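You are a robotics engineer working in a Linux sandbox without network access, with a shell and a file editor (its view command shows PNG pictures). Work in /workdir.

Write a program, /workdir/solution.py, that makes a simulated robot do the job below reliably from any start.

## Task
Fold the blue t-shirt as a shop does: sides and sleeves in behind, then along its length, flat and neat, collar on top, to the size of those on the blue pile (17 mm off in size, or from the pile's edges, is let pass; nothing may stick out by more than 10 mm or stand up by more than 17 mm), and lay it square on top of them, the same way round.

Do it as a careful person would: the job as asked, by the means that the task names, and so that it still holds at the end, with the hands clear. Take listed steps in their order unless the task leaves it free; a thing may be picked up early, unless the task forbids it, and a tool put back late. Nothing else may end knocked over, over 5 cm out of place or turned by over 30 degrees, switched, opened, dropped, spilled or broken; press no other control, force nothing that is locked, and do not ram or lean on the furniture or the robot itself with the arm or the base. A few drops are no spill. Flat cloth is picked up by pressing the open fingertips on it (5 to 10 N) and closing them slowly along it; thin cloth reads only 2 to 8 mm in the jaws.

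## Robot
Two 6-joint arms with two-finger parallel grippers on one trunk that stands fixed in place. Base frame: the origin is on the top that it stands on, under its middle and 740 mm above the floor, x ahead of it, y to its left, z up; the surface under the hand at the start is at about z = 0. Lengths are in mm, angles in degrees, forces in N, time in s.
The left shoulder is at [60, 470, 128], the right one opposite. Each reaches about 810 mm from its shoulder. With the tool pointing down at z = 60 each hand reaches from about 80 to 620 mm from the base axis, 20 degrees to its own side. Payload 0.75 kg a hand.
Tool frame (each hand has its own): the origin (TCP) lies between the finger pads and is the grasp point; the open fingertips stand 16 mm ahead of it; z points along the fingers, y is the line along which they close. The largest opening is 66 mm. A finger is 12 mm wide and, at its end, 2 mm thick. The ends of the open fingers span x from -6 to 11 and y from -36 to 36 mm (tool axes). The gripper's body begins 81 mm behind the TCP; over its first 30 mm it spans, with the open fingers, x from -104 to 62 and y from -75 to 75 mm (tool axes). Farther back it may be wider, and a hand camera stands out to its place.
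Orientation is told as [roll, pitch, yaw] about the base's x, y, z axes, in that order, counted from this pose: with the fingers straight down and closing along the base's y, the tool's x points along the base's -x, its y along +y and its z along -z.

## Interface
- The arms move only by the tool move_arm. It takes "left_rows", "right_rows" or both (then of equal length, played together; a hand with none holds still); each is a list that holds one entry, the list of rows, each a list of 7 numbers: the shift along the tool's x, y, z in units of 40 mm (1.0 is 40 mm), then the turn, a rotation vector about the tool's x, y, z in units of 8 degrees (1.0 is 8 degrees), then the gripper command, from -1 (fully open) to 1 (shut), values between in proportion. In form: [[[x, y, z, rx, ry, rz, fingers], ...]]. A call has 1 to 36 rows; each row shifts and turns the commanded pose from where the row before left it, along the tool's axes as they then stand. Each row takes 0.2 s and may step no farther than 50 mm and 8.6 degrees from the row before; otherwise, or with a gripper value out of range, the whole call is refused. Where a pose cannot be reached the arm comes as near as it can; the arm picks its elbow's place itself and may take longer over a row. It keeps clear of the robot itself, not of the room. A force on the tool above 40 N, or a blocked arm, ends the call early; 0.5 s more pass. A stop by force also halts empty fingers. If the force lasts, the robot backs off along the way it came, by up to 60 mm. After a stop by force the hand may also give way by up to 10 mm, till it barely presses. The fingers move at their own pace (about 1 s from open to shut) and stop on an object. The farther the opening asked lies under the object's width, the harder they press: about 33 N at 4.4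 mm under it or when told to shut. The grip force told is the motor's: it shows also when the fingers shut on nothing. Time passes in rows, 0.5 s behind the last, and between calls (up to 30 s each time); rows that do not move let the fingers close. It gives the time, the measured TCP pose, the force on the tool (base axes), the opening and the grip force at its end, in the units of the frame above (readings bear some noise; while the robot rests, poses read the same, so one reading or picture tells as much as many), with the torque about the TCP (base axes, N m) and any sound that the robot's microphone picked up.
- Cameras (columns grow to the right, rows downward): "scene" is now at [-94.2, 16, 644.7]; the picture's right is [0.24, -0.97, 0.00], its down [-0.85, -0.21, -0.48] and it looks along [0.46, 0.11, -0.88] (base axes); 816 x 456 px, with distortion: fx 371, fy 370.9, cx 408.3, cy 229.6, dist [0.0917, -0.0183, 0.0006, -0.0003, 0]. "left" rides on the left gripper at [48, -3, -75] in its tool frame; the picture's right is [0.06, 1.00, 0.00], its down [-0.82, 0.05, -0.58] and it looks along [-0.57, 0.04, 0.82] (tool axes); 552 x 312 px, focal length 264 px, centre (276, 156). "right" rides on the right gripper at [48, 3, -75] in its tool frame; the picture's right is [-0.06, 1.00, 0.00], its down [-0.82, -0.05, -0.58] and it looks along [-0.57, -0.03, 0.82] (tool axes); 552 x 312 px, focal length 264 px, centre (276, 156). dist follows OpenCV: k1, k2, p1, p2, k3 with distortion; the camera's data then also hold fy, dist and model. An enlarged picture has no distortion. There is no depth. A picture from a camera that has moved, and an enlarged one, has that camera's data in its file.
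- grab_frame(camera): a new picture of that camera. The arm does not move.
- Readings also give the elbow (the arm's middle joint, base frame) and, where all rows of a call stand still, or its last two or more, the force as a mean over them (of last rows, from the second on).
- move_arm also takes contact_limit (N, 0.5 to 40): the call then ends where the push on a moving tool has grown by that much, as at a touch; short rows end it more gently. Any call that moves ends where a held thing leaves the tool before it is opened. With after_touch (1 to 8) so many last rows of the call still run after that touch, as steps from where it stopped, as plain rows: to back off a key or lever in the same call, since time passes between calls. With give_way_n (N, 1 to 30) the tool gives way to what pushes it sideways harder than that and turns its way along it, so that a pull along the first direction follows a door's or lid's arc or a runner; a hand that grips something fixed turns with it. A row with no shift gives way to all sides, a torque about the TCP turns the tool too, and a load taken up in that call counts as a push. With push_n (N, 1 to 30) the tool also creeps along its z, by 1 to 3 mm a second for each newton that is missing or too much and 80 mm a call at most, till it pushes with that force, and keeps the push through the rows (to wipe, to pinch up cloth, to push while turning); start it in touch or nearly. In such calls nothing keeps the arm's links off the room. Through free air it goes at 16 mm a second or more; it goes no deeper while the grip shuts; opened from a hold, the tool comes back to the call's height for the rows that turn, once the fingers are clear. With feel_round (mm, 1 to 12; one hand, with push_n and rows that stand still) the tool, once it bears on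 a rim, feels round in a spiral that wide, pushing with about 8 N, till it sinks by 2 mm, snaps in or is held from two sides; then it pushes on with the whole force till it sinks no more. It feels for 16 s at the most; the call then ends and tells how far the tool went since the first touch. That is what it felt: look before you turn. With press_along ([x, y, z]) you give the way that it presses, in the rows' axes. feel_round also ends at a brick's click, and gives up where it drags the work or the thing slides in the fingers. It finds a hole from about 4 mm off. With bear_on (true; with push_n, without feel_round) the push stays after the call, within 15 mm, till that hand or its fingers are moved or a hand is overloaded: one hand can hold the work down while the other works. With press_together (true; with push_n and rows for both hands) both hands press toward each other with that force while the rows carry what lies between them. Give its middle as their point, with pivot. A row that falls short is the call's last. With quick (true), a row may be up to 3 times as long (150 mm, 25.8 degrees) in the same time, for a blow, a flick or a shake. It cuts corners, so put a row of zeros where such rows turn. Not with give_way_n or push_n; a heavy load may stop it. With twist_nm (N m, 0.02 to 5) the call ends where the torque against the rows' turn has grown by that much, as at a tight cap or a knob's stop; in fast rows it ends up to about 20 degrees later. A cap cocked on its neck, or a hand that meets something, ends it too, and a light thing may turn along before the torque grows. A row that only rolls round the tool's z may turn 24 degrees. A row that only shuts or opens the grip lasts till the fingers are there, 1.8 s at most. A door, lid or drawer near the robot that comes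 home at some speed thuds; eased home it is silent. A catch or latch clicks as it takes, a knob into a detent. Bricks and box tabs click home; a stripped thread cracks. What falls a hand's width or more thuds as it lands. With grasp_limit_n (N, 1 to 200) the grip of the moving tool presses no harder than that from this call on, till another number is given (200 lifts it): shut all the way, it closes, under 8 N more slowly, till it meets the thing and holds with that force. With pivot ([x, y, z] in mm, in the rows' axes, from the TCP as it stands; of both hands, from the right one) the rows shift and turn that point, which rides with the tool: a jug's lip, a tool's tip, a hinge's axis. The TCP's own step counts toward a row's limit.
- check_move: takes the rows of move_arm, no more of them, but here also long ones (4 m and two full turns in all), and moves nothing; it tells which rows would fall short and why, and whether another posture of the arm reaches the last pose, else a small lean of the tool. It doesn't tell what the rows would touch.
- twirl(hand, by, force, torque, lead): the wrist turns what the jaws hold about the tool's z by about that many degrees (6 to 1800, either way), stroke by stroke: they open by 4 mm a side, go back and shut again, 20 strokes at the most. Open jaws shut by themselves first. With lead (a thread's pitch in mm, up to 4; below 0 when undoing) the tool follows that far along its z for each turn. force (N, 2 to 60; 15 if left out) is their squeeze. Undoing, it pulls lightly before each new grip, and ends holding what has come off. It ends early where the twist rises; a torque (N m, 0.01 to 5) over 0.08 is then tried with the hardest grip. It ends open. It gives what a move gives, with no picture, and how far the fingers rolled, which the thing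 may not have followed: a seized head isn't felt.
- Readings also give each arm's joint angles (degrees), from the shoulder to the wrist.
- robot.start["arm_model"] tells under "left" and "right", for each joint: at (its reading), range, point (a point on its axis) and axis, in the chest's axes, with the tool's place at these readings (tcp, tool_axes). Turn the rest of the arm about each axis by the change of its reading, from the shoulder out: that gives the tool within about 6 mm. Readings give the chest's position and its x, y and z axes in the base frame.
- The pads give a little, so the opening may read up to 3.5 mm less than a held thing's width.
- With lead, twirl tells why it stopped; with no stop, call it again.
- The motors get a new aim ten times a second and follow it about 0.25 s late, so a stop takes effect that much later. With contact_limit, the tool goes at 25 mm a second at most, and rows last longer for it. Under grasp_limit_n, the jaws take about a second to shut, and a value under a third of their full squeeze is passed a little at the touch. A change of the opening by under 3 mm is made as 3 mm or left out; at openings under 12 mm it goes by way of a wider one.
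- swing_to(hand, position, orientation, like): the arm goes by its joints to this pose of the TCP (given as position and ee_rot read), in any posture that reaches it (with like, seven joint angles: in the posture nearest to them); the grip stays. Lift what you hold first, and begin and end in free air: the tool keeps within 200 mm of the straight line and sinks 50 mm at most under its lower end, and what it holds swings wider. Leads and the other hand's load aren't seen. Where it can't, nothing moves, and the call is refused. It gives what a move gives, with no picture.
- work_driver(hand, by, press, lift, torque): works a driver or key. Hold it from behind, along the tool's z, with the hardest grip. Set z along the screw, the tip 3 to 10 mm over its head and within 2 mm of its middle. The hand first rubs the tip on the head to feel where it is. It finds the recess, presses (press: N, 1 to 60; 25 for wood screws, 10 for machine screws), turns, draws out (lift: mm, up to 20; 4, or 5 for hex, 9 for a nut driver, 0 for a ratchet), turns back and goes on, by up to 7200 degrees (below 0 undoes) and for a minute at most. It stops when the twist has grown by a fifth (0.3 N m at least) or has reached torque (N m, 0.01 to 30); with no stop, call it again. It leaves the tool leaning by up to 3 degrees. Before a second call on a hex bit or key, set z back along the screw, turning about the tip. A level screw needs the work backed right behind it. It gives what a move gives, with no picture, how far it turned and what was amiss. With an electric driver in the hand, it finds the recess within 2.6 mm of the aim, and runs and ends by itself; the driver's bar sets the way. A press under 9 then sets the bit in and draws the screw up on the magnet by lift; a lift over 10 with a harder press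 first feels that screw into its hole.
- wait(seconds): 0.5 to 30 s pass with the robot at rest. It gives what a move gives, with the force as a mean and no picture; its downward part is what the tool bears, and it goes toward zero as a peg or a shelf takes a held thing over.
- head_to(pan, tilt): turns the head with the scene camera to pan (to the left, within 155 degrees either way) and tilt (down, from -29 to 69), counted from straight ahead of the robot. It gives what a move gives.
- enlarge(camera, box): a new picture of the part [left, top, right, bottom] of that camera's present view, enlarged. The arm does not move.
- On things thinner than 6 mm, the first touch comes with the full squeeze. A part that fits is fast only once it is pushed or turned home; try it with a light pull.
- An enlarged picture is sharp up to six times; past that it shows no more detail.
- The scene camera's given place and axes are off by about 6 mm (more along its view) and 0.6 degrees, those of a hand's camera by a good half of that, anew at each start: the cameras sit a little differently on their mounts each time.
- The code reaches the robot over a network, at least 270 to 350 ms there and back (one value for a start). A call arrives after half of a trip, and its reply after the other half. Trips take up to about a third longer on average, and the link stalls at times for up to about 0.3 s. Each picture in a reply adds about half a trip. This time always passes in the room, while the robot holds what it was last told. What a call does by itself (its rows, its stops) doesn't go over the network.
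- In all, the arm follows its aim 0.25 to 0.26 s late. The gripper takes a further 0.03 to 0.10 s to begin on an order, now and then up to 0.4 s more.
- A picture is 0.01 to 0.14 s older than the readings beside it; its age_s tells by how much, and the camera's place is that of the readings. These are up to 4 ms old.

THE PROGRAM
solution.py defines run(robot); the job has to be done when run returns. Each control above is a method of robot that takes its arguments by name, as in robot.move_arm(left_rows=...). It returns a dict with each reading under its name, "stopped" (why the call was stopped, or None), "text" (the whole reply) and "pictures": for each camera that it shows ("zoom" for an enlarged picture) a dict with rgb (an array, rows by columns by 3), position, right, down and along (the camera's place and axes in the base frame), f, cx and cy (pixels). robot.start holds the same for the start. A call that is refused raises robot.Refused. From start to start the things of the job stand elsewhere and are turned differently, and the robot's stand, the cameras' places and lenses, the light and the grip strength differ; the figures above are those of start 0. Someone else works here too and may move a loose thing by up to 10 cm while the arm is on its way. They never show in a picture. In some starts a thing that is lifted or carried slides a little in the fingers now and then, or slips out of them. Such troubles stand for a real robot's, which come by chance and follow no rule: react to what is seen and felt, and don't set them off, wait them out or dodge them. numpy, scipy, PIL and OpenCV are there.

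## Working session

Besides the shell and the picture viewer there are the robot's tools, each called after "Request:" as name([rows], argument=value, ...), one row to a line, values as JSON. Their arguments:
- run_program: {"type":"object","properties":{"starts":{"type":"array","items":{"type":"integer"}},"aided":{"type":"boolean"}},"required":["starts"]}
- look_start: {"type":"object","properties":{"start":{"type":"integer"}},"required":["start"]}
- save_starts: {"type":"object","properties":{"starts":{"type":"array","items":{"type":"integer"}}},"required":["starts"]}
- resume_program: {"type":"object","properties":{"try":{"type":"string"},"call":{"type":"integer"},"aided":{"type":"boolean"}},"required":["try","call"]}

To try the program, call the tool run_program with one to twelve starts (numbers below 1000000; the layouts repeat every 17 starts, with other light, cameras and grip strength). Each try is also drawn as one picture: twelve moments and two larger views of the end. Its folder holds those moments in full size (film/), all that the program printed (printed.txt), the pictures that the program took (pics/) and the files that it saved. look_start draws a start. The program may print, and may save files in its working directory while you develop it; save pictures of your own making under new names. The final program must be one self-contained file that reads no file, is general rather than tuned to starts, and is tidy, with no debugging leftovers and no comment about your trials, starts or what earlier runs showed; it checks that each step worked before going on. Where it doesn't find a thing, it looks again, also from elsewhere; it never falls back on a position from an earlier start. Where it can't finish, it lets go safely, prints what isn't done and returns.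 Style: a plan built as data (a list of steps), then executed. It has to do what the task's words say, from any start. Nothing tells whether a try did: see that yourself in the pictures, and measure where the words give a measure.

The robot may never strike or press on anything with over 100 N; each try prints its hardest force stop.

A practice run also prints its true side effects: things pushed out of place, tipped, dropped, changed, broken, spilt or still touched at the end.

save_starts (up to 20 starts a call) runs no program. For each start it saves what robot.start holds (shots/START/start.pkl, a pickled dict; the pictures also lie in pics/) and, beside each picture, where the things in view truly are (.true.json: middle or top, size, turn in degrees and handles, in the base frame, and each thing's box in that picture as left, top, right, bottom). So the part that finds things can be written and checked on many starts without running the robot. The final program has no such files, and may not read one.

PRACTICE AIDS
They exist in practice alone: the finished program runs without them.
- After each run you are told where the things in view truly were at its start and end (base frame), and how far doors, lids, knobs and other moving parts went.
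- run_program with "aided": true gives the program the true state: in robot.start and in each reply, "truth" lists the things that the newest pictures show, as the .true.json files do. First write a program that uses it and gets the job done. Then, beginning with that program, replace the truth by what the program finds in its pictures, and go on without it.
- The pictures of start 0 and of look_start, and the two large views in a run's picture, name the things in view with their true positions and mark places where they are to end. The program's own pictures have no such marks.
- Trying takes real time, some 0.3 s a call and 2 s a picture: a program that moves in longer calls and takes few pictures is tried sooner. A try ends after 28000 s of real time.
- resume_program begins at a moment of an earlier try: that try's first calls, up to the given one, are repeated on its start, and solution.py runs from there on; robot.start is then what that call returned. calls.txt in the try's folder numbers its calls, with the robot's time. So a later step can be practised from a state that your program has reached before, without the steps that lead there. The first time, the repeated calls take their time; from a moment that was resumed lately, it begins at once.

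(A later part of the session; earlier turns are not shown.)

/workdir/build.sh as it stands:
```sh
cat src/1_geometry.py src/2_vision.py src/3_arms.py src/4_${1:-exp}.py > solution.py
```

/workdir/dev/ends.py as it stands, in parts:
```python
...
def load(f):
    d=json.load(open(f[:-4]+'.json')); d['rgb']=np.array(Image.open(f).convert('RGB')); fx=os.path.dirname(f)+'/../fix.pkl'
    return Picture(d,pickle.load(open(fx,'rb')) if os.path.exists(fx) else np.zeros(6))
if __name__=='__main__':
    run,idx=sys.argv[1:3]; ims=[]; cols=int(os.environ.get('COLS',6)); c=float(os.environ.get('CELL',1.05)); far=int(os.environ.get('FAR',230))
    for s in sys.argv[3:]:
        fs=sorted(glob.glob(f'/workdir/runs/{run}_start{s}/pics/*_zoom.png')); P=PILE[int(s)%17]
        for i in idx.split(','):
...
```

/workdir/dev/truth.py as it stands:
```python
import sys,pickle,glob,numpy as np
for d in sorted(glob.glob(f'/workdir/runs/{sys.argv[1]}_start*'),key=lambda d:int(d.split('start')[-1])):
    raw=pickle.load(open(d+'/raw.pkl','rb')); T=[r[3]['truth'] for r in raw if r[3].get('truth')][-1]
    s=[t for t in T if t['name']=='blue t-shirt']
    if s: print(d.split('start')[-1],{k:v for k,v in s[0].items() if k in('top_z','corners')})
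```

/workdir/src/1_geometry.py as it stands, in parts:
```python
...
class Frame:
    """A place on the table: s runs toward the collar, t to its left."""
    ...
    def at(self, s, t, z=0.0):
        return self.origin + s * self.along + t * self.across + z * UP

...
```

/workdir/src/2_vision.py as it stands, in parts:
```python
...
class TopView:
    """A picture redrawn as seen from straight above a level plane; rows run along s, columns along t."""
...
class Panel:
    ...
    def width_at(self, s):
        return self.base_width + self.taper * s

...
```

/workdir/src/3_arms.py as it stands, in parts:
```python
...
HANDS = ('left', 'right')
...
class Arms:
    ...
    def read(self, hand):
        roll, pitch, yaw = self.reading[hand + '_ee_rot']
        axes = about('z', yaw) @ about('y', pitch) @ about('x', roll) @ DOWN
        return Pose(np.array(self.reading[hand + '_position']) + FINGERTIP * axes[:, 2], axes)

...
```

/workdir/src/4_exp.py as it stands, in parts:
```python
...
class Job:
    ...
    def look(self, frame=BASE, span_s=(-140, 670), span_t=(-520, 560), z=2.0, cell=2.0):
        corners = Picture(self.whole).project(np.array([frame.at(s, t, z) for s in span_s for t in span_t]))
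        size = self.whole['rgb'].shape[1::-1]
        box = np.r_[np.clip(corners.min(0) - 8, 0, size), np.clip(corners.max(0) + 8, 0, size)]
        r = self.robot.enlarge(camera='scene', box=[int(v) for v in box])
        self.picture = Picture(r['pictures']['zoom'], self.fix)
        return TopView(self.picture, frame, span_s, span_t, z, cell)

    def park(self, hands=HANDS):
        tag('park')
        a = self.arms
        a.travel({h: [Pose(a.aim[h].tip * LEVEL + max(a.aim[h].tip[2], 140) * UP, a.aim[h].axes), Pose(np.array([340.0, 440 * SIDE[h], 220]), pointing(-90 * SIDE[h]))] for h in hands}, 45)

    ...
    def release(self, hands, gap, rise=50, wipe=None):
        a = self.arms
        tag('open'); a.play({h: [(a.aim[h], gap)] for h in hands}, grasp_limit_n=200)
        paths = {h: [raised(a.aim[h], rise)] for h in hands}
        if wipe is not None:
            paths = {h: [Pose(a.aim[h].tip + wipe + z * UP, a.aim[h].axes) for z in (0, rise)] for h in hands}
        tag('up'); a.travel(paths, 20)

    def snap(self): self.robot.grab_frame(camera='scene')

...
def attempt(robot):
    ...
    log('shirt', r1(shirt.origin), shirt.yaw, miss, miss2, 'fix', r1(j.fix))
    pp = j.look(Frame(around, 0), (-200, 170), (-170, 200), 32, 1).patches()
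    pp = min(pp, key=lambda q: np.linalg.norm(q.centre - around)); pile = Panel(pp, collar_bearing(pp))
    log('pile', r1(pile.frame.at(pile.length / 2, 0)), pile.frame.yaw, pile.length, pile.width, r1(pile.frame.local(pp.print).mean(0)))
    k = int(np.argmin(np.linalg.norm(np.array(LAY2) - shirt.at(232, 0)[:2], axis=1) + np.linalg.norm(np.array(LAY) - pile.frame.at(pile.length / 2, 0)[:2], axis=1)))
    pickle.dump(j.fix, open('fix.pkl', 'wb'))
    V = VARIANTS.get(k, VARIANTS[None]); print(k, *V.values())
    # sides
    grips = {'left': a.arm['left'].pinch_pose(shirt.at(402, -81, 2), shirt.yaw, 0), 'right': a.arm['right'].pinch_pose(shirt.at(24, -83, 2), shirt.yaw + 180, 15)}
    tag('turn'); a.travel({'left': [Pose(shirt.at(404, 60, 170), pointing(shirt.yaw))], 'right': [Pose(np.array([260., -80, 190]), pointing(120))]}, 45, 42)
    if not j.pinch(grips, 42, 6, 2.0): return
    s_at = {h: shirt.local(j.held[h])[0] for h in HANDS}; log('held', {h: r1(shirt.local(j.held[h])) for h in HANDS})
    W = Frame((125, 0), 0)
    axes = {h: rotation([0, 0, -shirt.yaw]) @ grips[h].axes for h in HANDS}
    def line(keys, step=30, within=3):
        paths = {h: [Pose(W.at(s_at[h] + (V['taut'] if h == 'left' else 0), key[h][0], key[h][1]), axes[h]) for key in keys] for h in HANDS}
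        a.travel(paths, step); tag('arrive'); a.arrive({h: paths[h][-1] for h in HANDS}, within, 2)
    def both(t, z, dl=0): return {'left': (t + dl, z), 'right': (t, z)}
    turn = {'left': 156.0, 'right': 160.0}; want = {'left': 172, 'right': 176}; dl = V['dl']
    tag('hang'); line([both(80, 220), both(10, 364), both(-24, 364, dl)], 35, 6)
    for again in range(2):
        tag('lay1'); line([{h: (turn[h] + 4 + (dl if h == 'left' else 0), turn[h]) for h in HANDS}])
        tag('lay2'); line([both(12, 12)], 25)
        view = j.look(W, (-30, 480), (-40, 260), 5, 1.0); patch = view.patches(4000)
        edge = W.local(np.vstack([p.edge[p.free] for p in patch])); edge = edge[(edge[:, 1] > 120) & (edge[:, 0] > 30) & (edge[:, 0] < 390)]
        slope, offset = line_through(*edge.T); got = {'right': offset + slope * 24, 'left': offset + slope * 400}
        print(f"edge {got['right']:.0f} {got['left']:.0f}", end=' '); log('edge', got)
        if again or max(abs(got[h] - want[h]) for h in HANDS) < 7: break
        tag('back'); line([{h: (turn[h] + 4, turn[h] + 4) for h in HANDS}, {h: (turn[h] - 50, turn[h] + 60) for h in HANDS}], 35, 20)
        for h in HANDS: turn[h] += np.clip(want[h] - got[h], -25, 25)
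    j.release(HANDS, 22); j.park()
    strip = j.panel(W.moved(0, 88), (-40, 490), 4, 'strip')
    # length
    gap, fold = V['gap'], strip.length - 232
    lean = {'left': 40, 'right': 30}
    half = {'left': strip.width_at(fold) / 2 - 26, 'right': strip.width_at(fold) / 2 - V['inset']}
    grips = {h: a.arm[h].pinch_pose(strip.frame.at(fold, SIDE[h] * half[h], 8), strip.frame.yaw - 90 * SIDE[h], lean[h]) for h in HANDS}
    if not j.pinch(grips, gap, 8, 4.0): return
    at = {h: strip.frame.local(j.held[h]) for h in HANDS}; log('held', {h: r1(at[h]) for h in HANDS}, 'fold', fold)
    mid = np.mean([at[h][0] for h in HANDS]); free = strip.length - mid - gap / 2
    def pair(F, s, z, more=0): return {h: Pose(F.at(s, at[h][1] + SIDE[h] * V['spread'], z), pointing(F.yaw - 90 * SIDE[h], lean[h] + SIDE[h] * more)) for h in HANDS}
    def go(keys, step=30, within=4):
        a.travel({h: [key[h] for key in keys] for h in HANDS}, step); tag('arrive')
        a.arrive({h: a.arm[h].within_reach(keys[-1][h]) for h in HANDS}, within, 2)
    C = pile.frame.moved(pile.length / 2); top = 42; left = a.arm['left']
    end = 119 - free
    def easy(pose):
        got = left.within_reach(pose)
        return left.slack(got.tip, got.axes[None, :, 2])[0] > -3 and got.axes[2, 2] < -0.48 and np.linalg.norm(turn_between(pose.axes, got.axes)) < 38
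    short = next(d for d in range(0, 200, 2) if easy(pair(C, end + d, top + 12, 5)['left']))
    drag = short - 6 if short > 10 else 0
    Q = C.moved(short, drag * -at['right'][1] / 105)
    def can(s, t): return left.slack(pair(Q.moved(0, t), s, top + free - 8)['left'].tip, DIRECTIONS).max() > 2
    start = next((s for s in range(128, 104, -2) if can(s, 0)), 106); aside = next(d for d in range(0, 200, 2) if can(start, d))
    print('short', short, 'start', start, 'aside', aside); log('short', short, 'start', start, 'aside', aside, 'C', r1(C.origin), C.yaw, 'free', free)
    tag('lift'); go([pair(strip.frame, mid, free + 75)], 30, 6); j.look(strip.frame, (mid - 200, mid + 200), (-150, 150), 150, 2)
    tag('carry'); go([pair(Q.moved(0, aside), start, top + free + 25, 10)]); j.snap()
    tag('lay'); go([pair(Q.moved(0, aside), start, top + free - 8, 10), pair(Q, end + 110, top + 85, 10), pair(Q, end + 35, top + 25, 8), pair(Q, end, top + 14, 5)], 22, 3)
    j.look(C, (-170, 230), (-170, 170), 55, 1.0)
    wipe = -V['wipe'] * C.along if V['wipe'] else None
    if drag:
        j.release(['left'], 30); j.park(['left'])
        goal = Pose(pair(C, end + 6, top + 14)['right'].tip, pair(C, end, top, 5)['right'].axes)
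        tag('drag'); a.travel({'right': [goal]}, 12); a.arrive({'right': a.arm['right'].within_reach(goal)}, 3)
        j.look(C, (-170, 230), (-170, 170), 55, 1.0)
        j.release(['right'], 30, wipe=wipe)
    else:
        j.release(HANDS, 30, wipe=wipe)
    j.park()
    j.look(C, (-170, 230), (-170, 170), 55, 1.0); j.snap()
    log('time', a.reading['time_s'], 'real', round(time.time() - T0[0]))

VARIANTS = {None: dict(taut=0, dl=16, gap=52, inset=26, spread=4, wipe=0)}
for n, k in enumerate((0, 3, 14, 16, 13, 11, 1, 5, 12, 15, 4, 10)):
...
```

View /tmp/t.png

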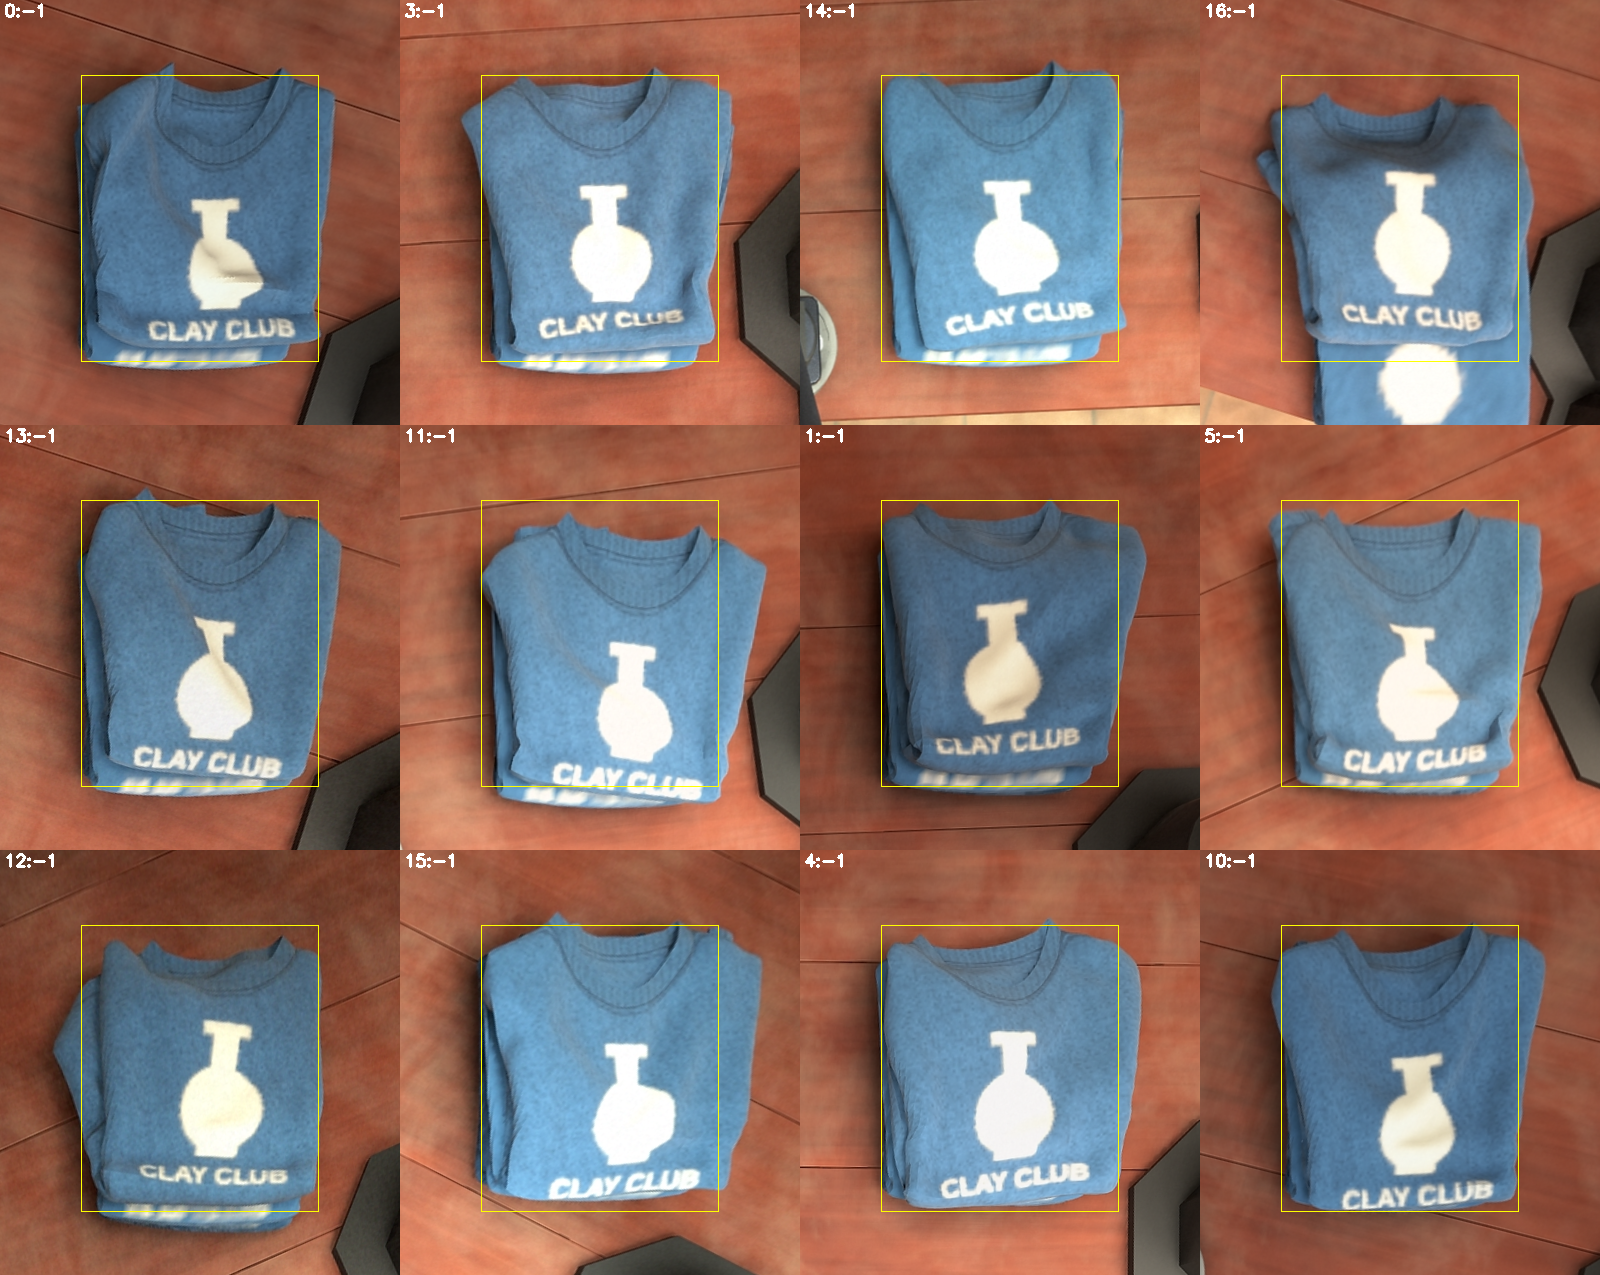

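```bash
cd /workdir && ls runs/011_start10/pics/*.png | xargs -n1 basename | tr '\n' ' '; ls runs/011_start10/film; python - <<'E'
import pickle
for s in (16,13):
  raw=pickle.load(open(f'runs/011_start{s}/raw.pkl','rb')); last=None
  for n,(name,tag,kw,r) in enumerate(raw):
    p=[t['centre'] for t in r.get('truth',[]) if t['name'].startswith('folded')][:1]
    if p and p!=last: print(s,n,name,tag,r.get('time_s'),p); last=p
E
grep -E "tune|off|held" runs/011_start{0,5,16,10}/log.txt | cut -c1-170
```

```text
000_left.png 000_right.png 000_scene.png 004_scene.png 005_zoom.png 007_left.png 010_left.png 012_left.png 015_left.png 017_left.png 020_left.png 022_left.png 025_left.png 029_right.png 031_right.png 034_right.png 036_right.png 039_right.png 041_right.png 044_right.png 046_right.png 049_zoom.png 050_zoom.png 064_left.png 065_right.png 078_zoom.png 088_zoom.png 093_zoom.png 102_left.png 103_right.png 108_zoom.png 111_scene.png 115_zoom.png 120_zoom.png 121_scene.png 00_0s.png
01_12s.png
02_23s.png
03_41s.png
04_53s.png
05_72s.png
06_85s.png
07_102s.png
08_115s.png
09_141s.png
10_153s.png
11_174s.png
16 0 start  0.0 [[72.0, -223.0, 31.0]]
16 75 move_arm near 130.1 [[85.0, -224.0, 10.0]]
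16 82 move_arm lift 147.3 [[72.0, -223.0, 31.0]]
16 88 move_arm lay 156.7 [[71.0, -223.0, 31.0]]
16 95 move_arm drag 170.3 [[0.0, -273.0, 31.0]]
13 0 start  0.0 [[160.0, -218.0, 31.0]]
13 73 move_arm near 130.0 [[173.0, -218.0, 10.0]]
13 80 move_arm lift 147.0 [[160.0, -218.0, 31.0]]
13 88 move_arm lay 159.0 [[152.0, -222.0, 31.0]]
13 90 move_arm arrive 161.1 [[151.0, -222.0, 31.0]]
runs/011_start0/log.txt:tune 16 0.9322671683913453 [-13.5, 1.5, 0.0] -0.1249436608163137 [-2.0, 0.6, -0.4, 5.4, 1.9, 2.8] [0.2, -0.5, 0.4, -1.0, 2.6, -1.0]
runs/011_start0/log.txt:   off {'left': [-3.0, 0.1, -1.1], 'right': [0.1, 5.5, 1.3]}
runs/011_start0/log.txt:held {'left': [401.5, -80.6], 'right': [18.9, -77.5]}
runs/011_start0/log.txt:   off {'left': [1.6, -6.5, -3.7], 'right': [1.4, 5.6, -1.9]}
runs/011_start0/log.txt:held {'left': [213.3, 48.9], 'right': [213.1, -49.1]} fold 211.69769090412944
runs/011_start5/log.txt:tune 16 0.9484162895927601 [0.9, -1.9, 0.0] -0.18027581198489884 [1.6, -0.4, 0.2, -3.2, 0.4, -0.2] [1.4, 0.2, -0.4, -4.0, -0.7, -1.2]
runs/011_start5/log.txt:   off {'left': [0.2, 0.1, 1.2], 'right': [-1.9, 0.9, 1.0]}
runs/011_start5/log.txt:held {'left': [404.7, -80.9], 'right': [15.8, -81.7]}
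runs/011_start5/log.txt:   off {'left': [2.7, -3.3, -2.7], 'right': [-0.8, 3.2, -2.9]}
runs/011_start5/log.txt:held {'left': [224.5, 47.3], 'right': [220.9, -46.7]} fold 221.75043634762181
runs/011_start16/log.txt:tune 15 0.9638492871690427 [-8.9, -4.5, 0.0] 0.09635950320708275 [-0.2, 0.3, -0.3, 2.5, 0.4, -0.1] [-0.4, 0.0, -0.4, 2.2, -0.6, 4.3]
runs/011_start16/log.txt:   off {'left': [-0.3, -2.3, -0.7], 'right': [-1.8, -0.3, 0.5]}
runs/011_start16/log.txt:held {'left': [403.3, -83.0], 'right': [16.9, -82.3]}
runs/011_start16/log.txt:   off {'left': [3.1, -4.5, -3.9], 'right': [0.3, 2.5, -2.7]}
runs/011_start16/log.txt:held {'left': [211.0, 44.3], 'right': [208.0, -31.6]} fold 207.78840952905642
runs/011_start10/log.txt:tune 14 0.9381933438985737 [4.5, 6.0, 0.0] -0.18486635747612468 [-0.8, 0.5, -0.4, 2.9, -1.6, 3.6] [-0.9, 0.1, -0.2, 1.1, 0.8, -2.2]
runs/011_start10/log.txt:   off {'left': [-2.0, -2.0, -0.9], 'right': [-0.2, 1.5, 0.8]}
runs/011_start10/log.txt:held {'left': [401.9, -82.3], 'right': [18.2, -79.9]}
runs/011_start10/log.txt:   off {'left': [0.3, -3.5, -3.1], 'right': [0.5, 2.9, -3.4]}
runs/011_start10/log.txt:held {'left': [215.5, 47.0], 'right': [215.8, -47.0]} fold 215.2212017463599
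```

View /workdir/runs/011_start10/film.png

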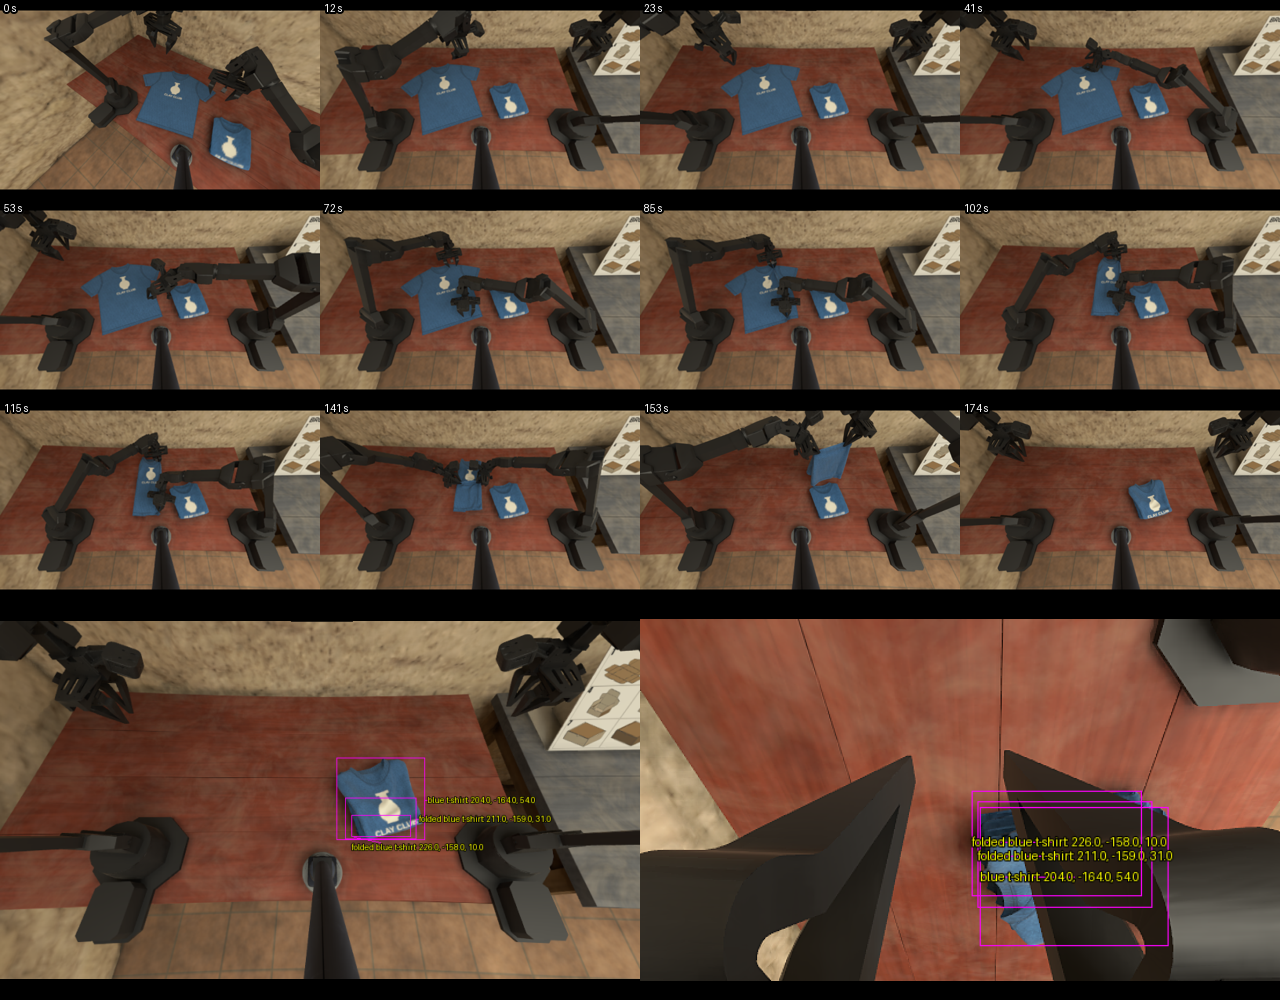

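```bash
cd /workdir && cat > dev/stage.py <<'E'
"""stage.py run kind starts... : kind strip|hold|hang|carry|laid"""
import sys,glob,pickle,os,numpy as np,cv2
sys.argv,args=sys.argv[:1],sys.argv[1:]
exec(open('/workdir/dev/ends.py').read().split("if __name__")[0])
run,kinds,starts=args[0],args[1].split(','),args[2:]; ims=[]; cols=int(os.environ.get('COLS',6)); c=float(os.environ.get('CELL',1.1))
for s in starts:
    d=f'/workdir/runs/{run}_start{s}'; raw=pickle.load(open(d+'/raw.pkl','rb')); zs=sorted(glob.glob(d+'/pics/*_zoom.png')); tags=[]; last=''
    for name,tag,kw,r in raw:
        if name=='move_arm' and tag not in('arrive','park','up'): last=tag
        if name=='enlarge': tags.append(last)
    for kind in kinds:
        tag,idx=(kind.split(':')+['0'])[:2]; fs=[f for f,t in zip(zs,tags) if t==tag]
        if not -len(fs)<=int(idx)<len(fs): continue
        p=load(fs[int(idx)])
        if os.environ.get('RAWPIC'): im=cv2.resize(p.rgb,None,fx=1/c,fy=1/c); w=int(os.environ['RAWPIC']); o=max(0,(im.shape[1]-w)//2); im=im[:,o:o+w]; im=cv2.copyMakeBorder(im,0,int(460/c)-im.shape[0],0,w-im.shape[1],0)
        else: im=TopView(p,Frame((125,88),0),(-30,480),(-145,145),5,c).rgb[::-1,::-1].copy(); [cv2.line(im,(int((145+t)/c),0),(int((145+t)/c),999),(255,255,0),1) for t in(-88,88)]
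        cv2.putText(im,f'{s}:{kind}',(4,16),0,.55,(255,255,255),2); ims.append(im)
while len(ims)%cols: ims.append(ims[0]*0)
Image.fromarray(np.vstack([np.hstack(ims[i:i+cols]) for i in range(0,len(ims),cols)])).save('/tmp/t.png')
E
python dev/stage.py 011 open 0 3 14 16 13 11 1 5 12 15 4 10; cp /tmp/t.png /tmp/a.png; RAWPIC=400 CELL=1 COLS=4 python dev/stage.py 011 lift 0 3 14 16 13 5 15 10
```

```text
(no output)
```

View /tmp/a.png

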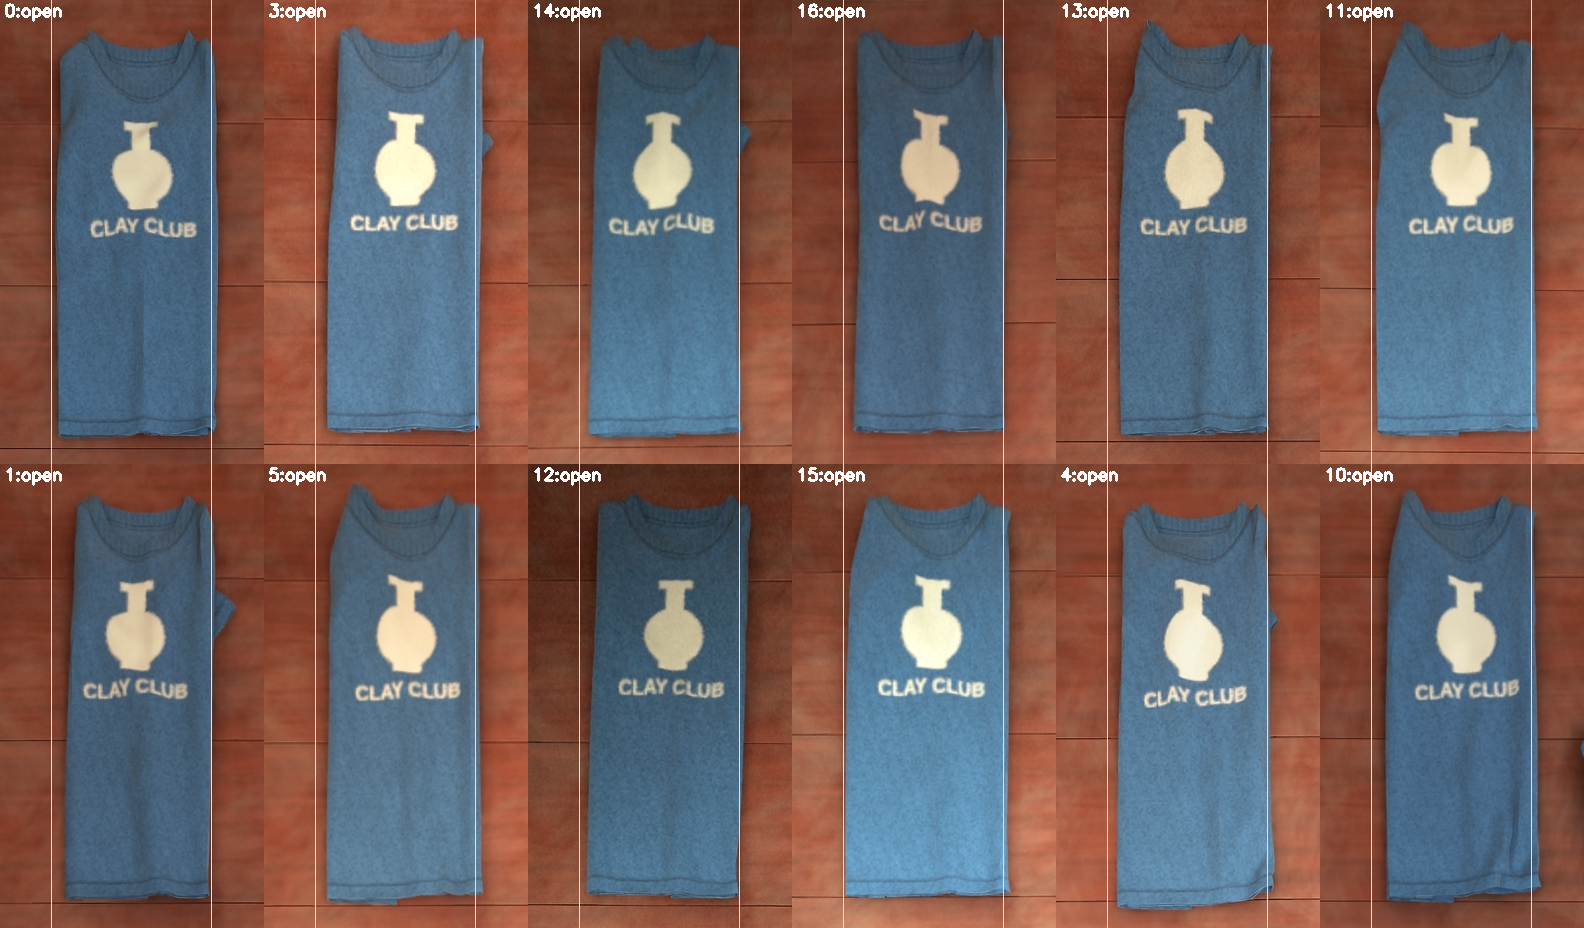

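View /tmp/t.png

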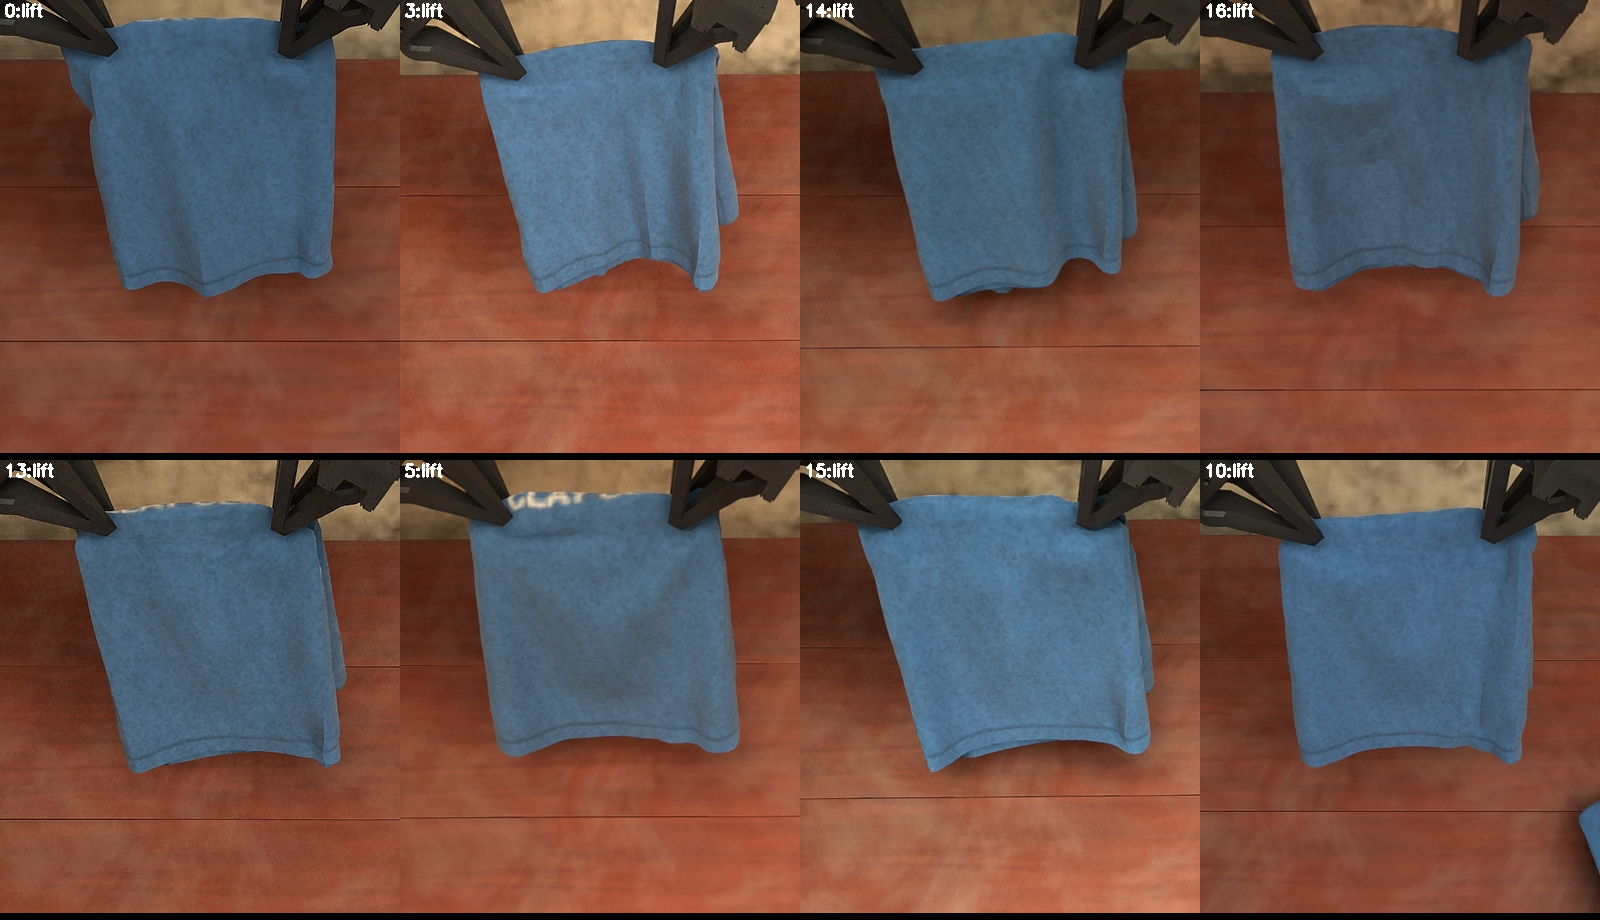

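```bash
cd /workdir && grep -h "^strip" runs/009_start{1,4,5,9,10,2,7,8}/log.txt | cut -d' ' -f5-9 | tr '\n' ';'; python dev/truth.py 009 | sed 's/.corners.*top_z.//' | tr '\n' ' '; python - <<'E'
import pickle,glob
for d in sorted(glob.glob('/workdir/runs/011_start*')):
    raw=pickle.load(open(d+'/raw.pkl','rb'))
    print(d[-7:],[(tag,[t['top_z'] for t in r['truth'] if t['name']=='blue t-shirt']) for name,tag,kw,r in raw if name=='enlarge' and tag=='park'][3:],end=' ')
E
COLS=4 CELL=0.85 FAR=175 Z=55 python dev/ends.py 009 -1 1 4 5 9 10 2 7 8
```

```text
L=442 w0=192 w1=185 out=3 skew=-9;L=446 w0=204 w1=204 out=3 skew=-20;L=443 w0=184 w1=221 out=4 skew=6;L=442 w0=198 w1=198 out=3 skew=-5;L=442 w0=192 w1=206 out=4 skew=-1;L=443 w0=190 w1=200 out=2 skew=-15;L=437 w0=197 w1=189 out=3 skew=-12;L=443 w0=209 w1=177 out=3 skew=-17;0 {: 84.0} 1 {: 82.0} 2 {: 88.0} 3 {: 76.0} 4 {: 82.0} 5 {: 93.0} 7 {: 74.0} 8 {: 88.0} 9 {: 82.0} 10 {: 83.0} 14 {: 89.0} 16 {: 78.0} _start0 [('park', [29.0]), ('park', [85.0])] _start1 [('park', [23.0]), ('park', [77.0])] start10 [('park', [26.0]), ('park', [81.0])] start11 [('park', [27.0]), ('park', [82.0])] start12 [('park', [24.0]), ('park', [82.0])] start13 [('park', [26.0]), ('park', [80.0])] start14 [('park', [24.0]), ('park', [76.0])] start15 [('park', [25.0]), ('park', [76.0])] start16 [('park', [25.0]), ('park', [76.0])] _start3 [('park', [23.0]), ('park', [77.0])] _start4 [('park', [24.0]), ('park', [76.0])] _start5 [('park', [27.0]), ('park', [80.0])] 
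```

View /tmp/t.png

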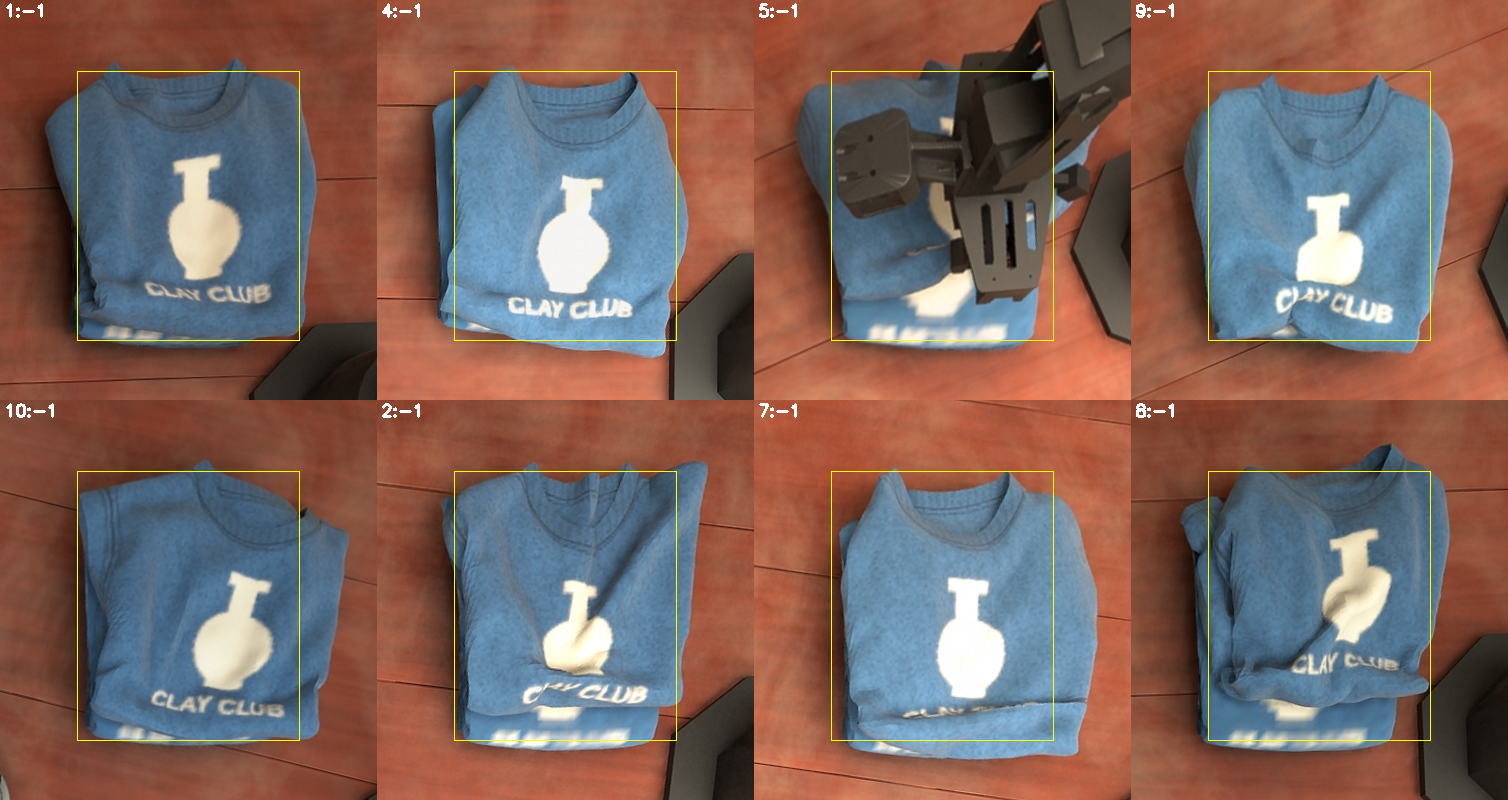

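```bash
cd /workdir && cp src/4_exp.py dev/exp7.py && python - <<'E'
s=open('src/4_exp.py').read()
s=s.replace("shirt.at(402, -81, 2)","shirt.at(402, -85, 2)").replace("shirt.at(24, -83, 2)","shirt.at(24, -87, 2)")
s=s.replace("turn = {'left': 156.0, 'right': 160.0}","turn = {'left': 168.0, 'right': 166.0}")
s=s.replace("for again in range(2):","for again in (1,):")
s=s.replace("lean = {'left': 40, 'right': 30}","lean = {'left': 48, 'right': 39} if V['inset'] > 40 else {'left': 40, 'right': 30}")
s=s.replace("half = {'left': strip.width_at(fold) / 2 - 26, 'right': strip.width_at(fold) / 2 - V['inset']}","half = {h: max(strip.width_at(fold) / 2 - V['inset'], 28) + 3 for h in HANDS}")
s=s.replace("    C = pile.frame.moved","""    if V['low']:
        F, z = strip.frame, free - V['low']; roll = {35: 65, 70: 170}[V['low']]
        tag('lift'); go([pair(F, mid, z)], 25, 4); j.look(strip.frame, (mid - 200, mid + 200), (-150, 150), 100, 2)
        tag('carry'); go([pair(F, mid - roll, z)], 25, 6); j.snap()
        tag('lay'); go([pair(F, mid - 215, 45), pair(F, mid - 235, 16)], 22, 3); j.look(F, (-60, 320), (-170, 170), 12, 1.0)
        j.release(HANDS, 30); j.park(); j.look(F, (-60, 320), (-170, 170), 12, 1.0); return
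    C = pile.frame.moved""")
s=s.replace("pair(Q, end + 35, top + 25, 8), pair(Q, end, top + 14, 5)","pair(Q, end + 35, top + 32, 8), pair(Q, end, top + 21, 5)").replace("pair(C, end + 6, top + 14)","pair(C, end + 6, top + 23)").replace("end = 119 - free","end = 121 - free")
s=s[:s.index('VARIANTS = {')]+'''VARIANTS = {None: dict(taut=0, dl=16, gap=52, inset=26, spread=4, wipe=0, low=0)}
for k, inset, spread, low, gap in ((4, 60, 2, 0, 52), (2, 60, 2, 0, 64), (10, 60, 5, 0, 52), (6, 60, 8, 0, 52), (7, 48, 4, 0, 52), (8, 48, 7, 0, 64), (9, 60, 5, 0, 44),
                         (0, 28, 4, 35, 52), (3, 28, 4, 70, 52), (1, 60, 4, 35, 52), (11, 45, 4, 35, 52), (13, 55, 4, 70, 52)):
    VARIANTS[k] = dict(taut=-4, dl=12, gap=gap, inset=inset, spread=spread, wipe=20, low=low)
'''
open('src/4_exp.py','w').write(s)
E
sh build.sh && python dev/dry.py 4 6 8 9 0 3 2>&1 | cut -c1-160 | grep -v "^w l3" | awk '/DRY/{n++; if(n>14) next} {print}'
```

```text
===== 4
4 -4 12 52 60 2 20 0
w l6/0 r6/0 short 2 start 128 aside 0
===== 6
6 -4 12 52 60 8 20 0
w l6/0 r6/0 short 0 start 128 aside 0
===== 8
8 -4 12 64 48 7 20 0
w l6/0 r6/0 short 16 start 128 aside 0
===== 9
9 -4 12 44 60 5 20 0
w l6/0 r6/0 short 0 start 128 aside 0
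===== 0
0 -4 12 52 28 4 20 35
w l6/0 r6/0 ===== 3
3 -4 12 52 28 4 20 70
w l6/0 r6/0 
```

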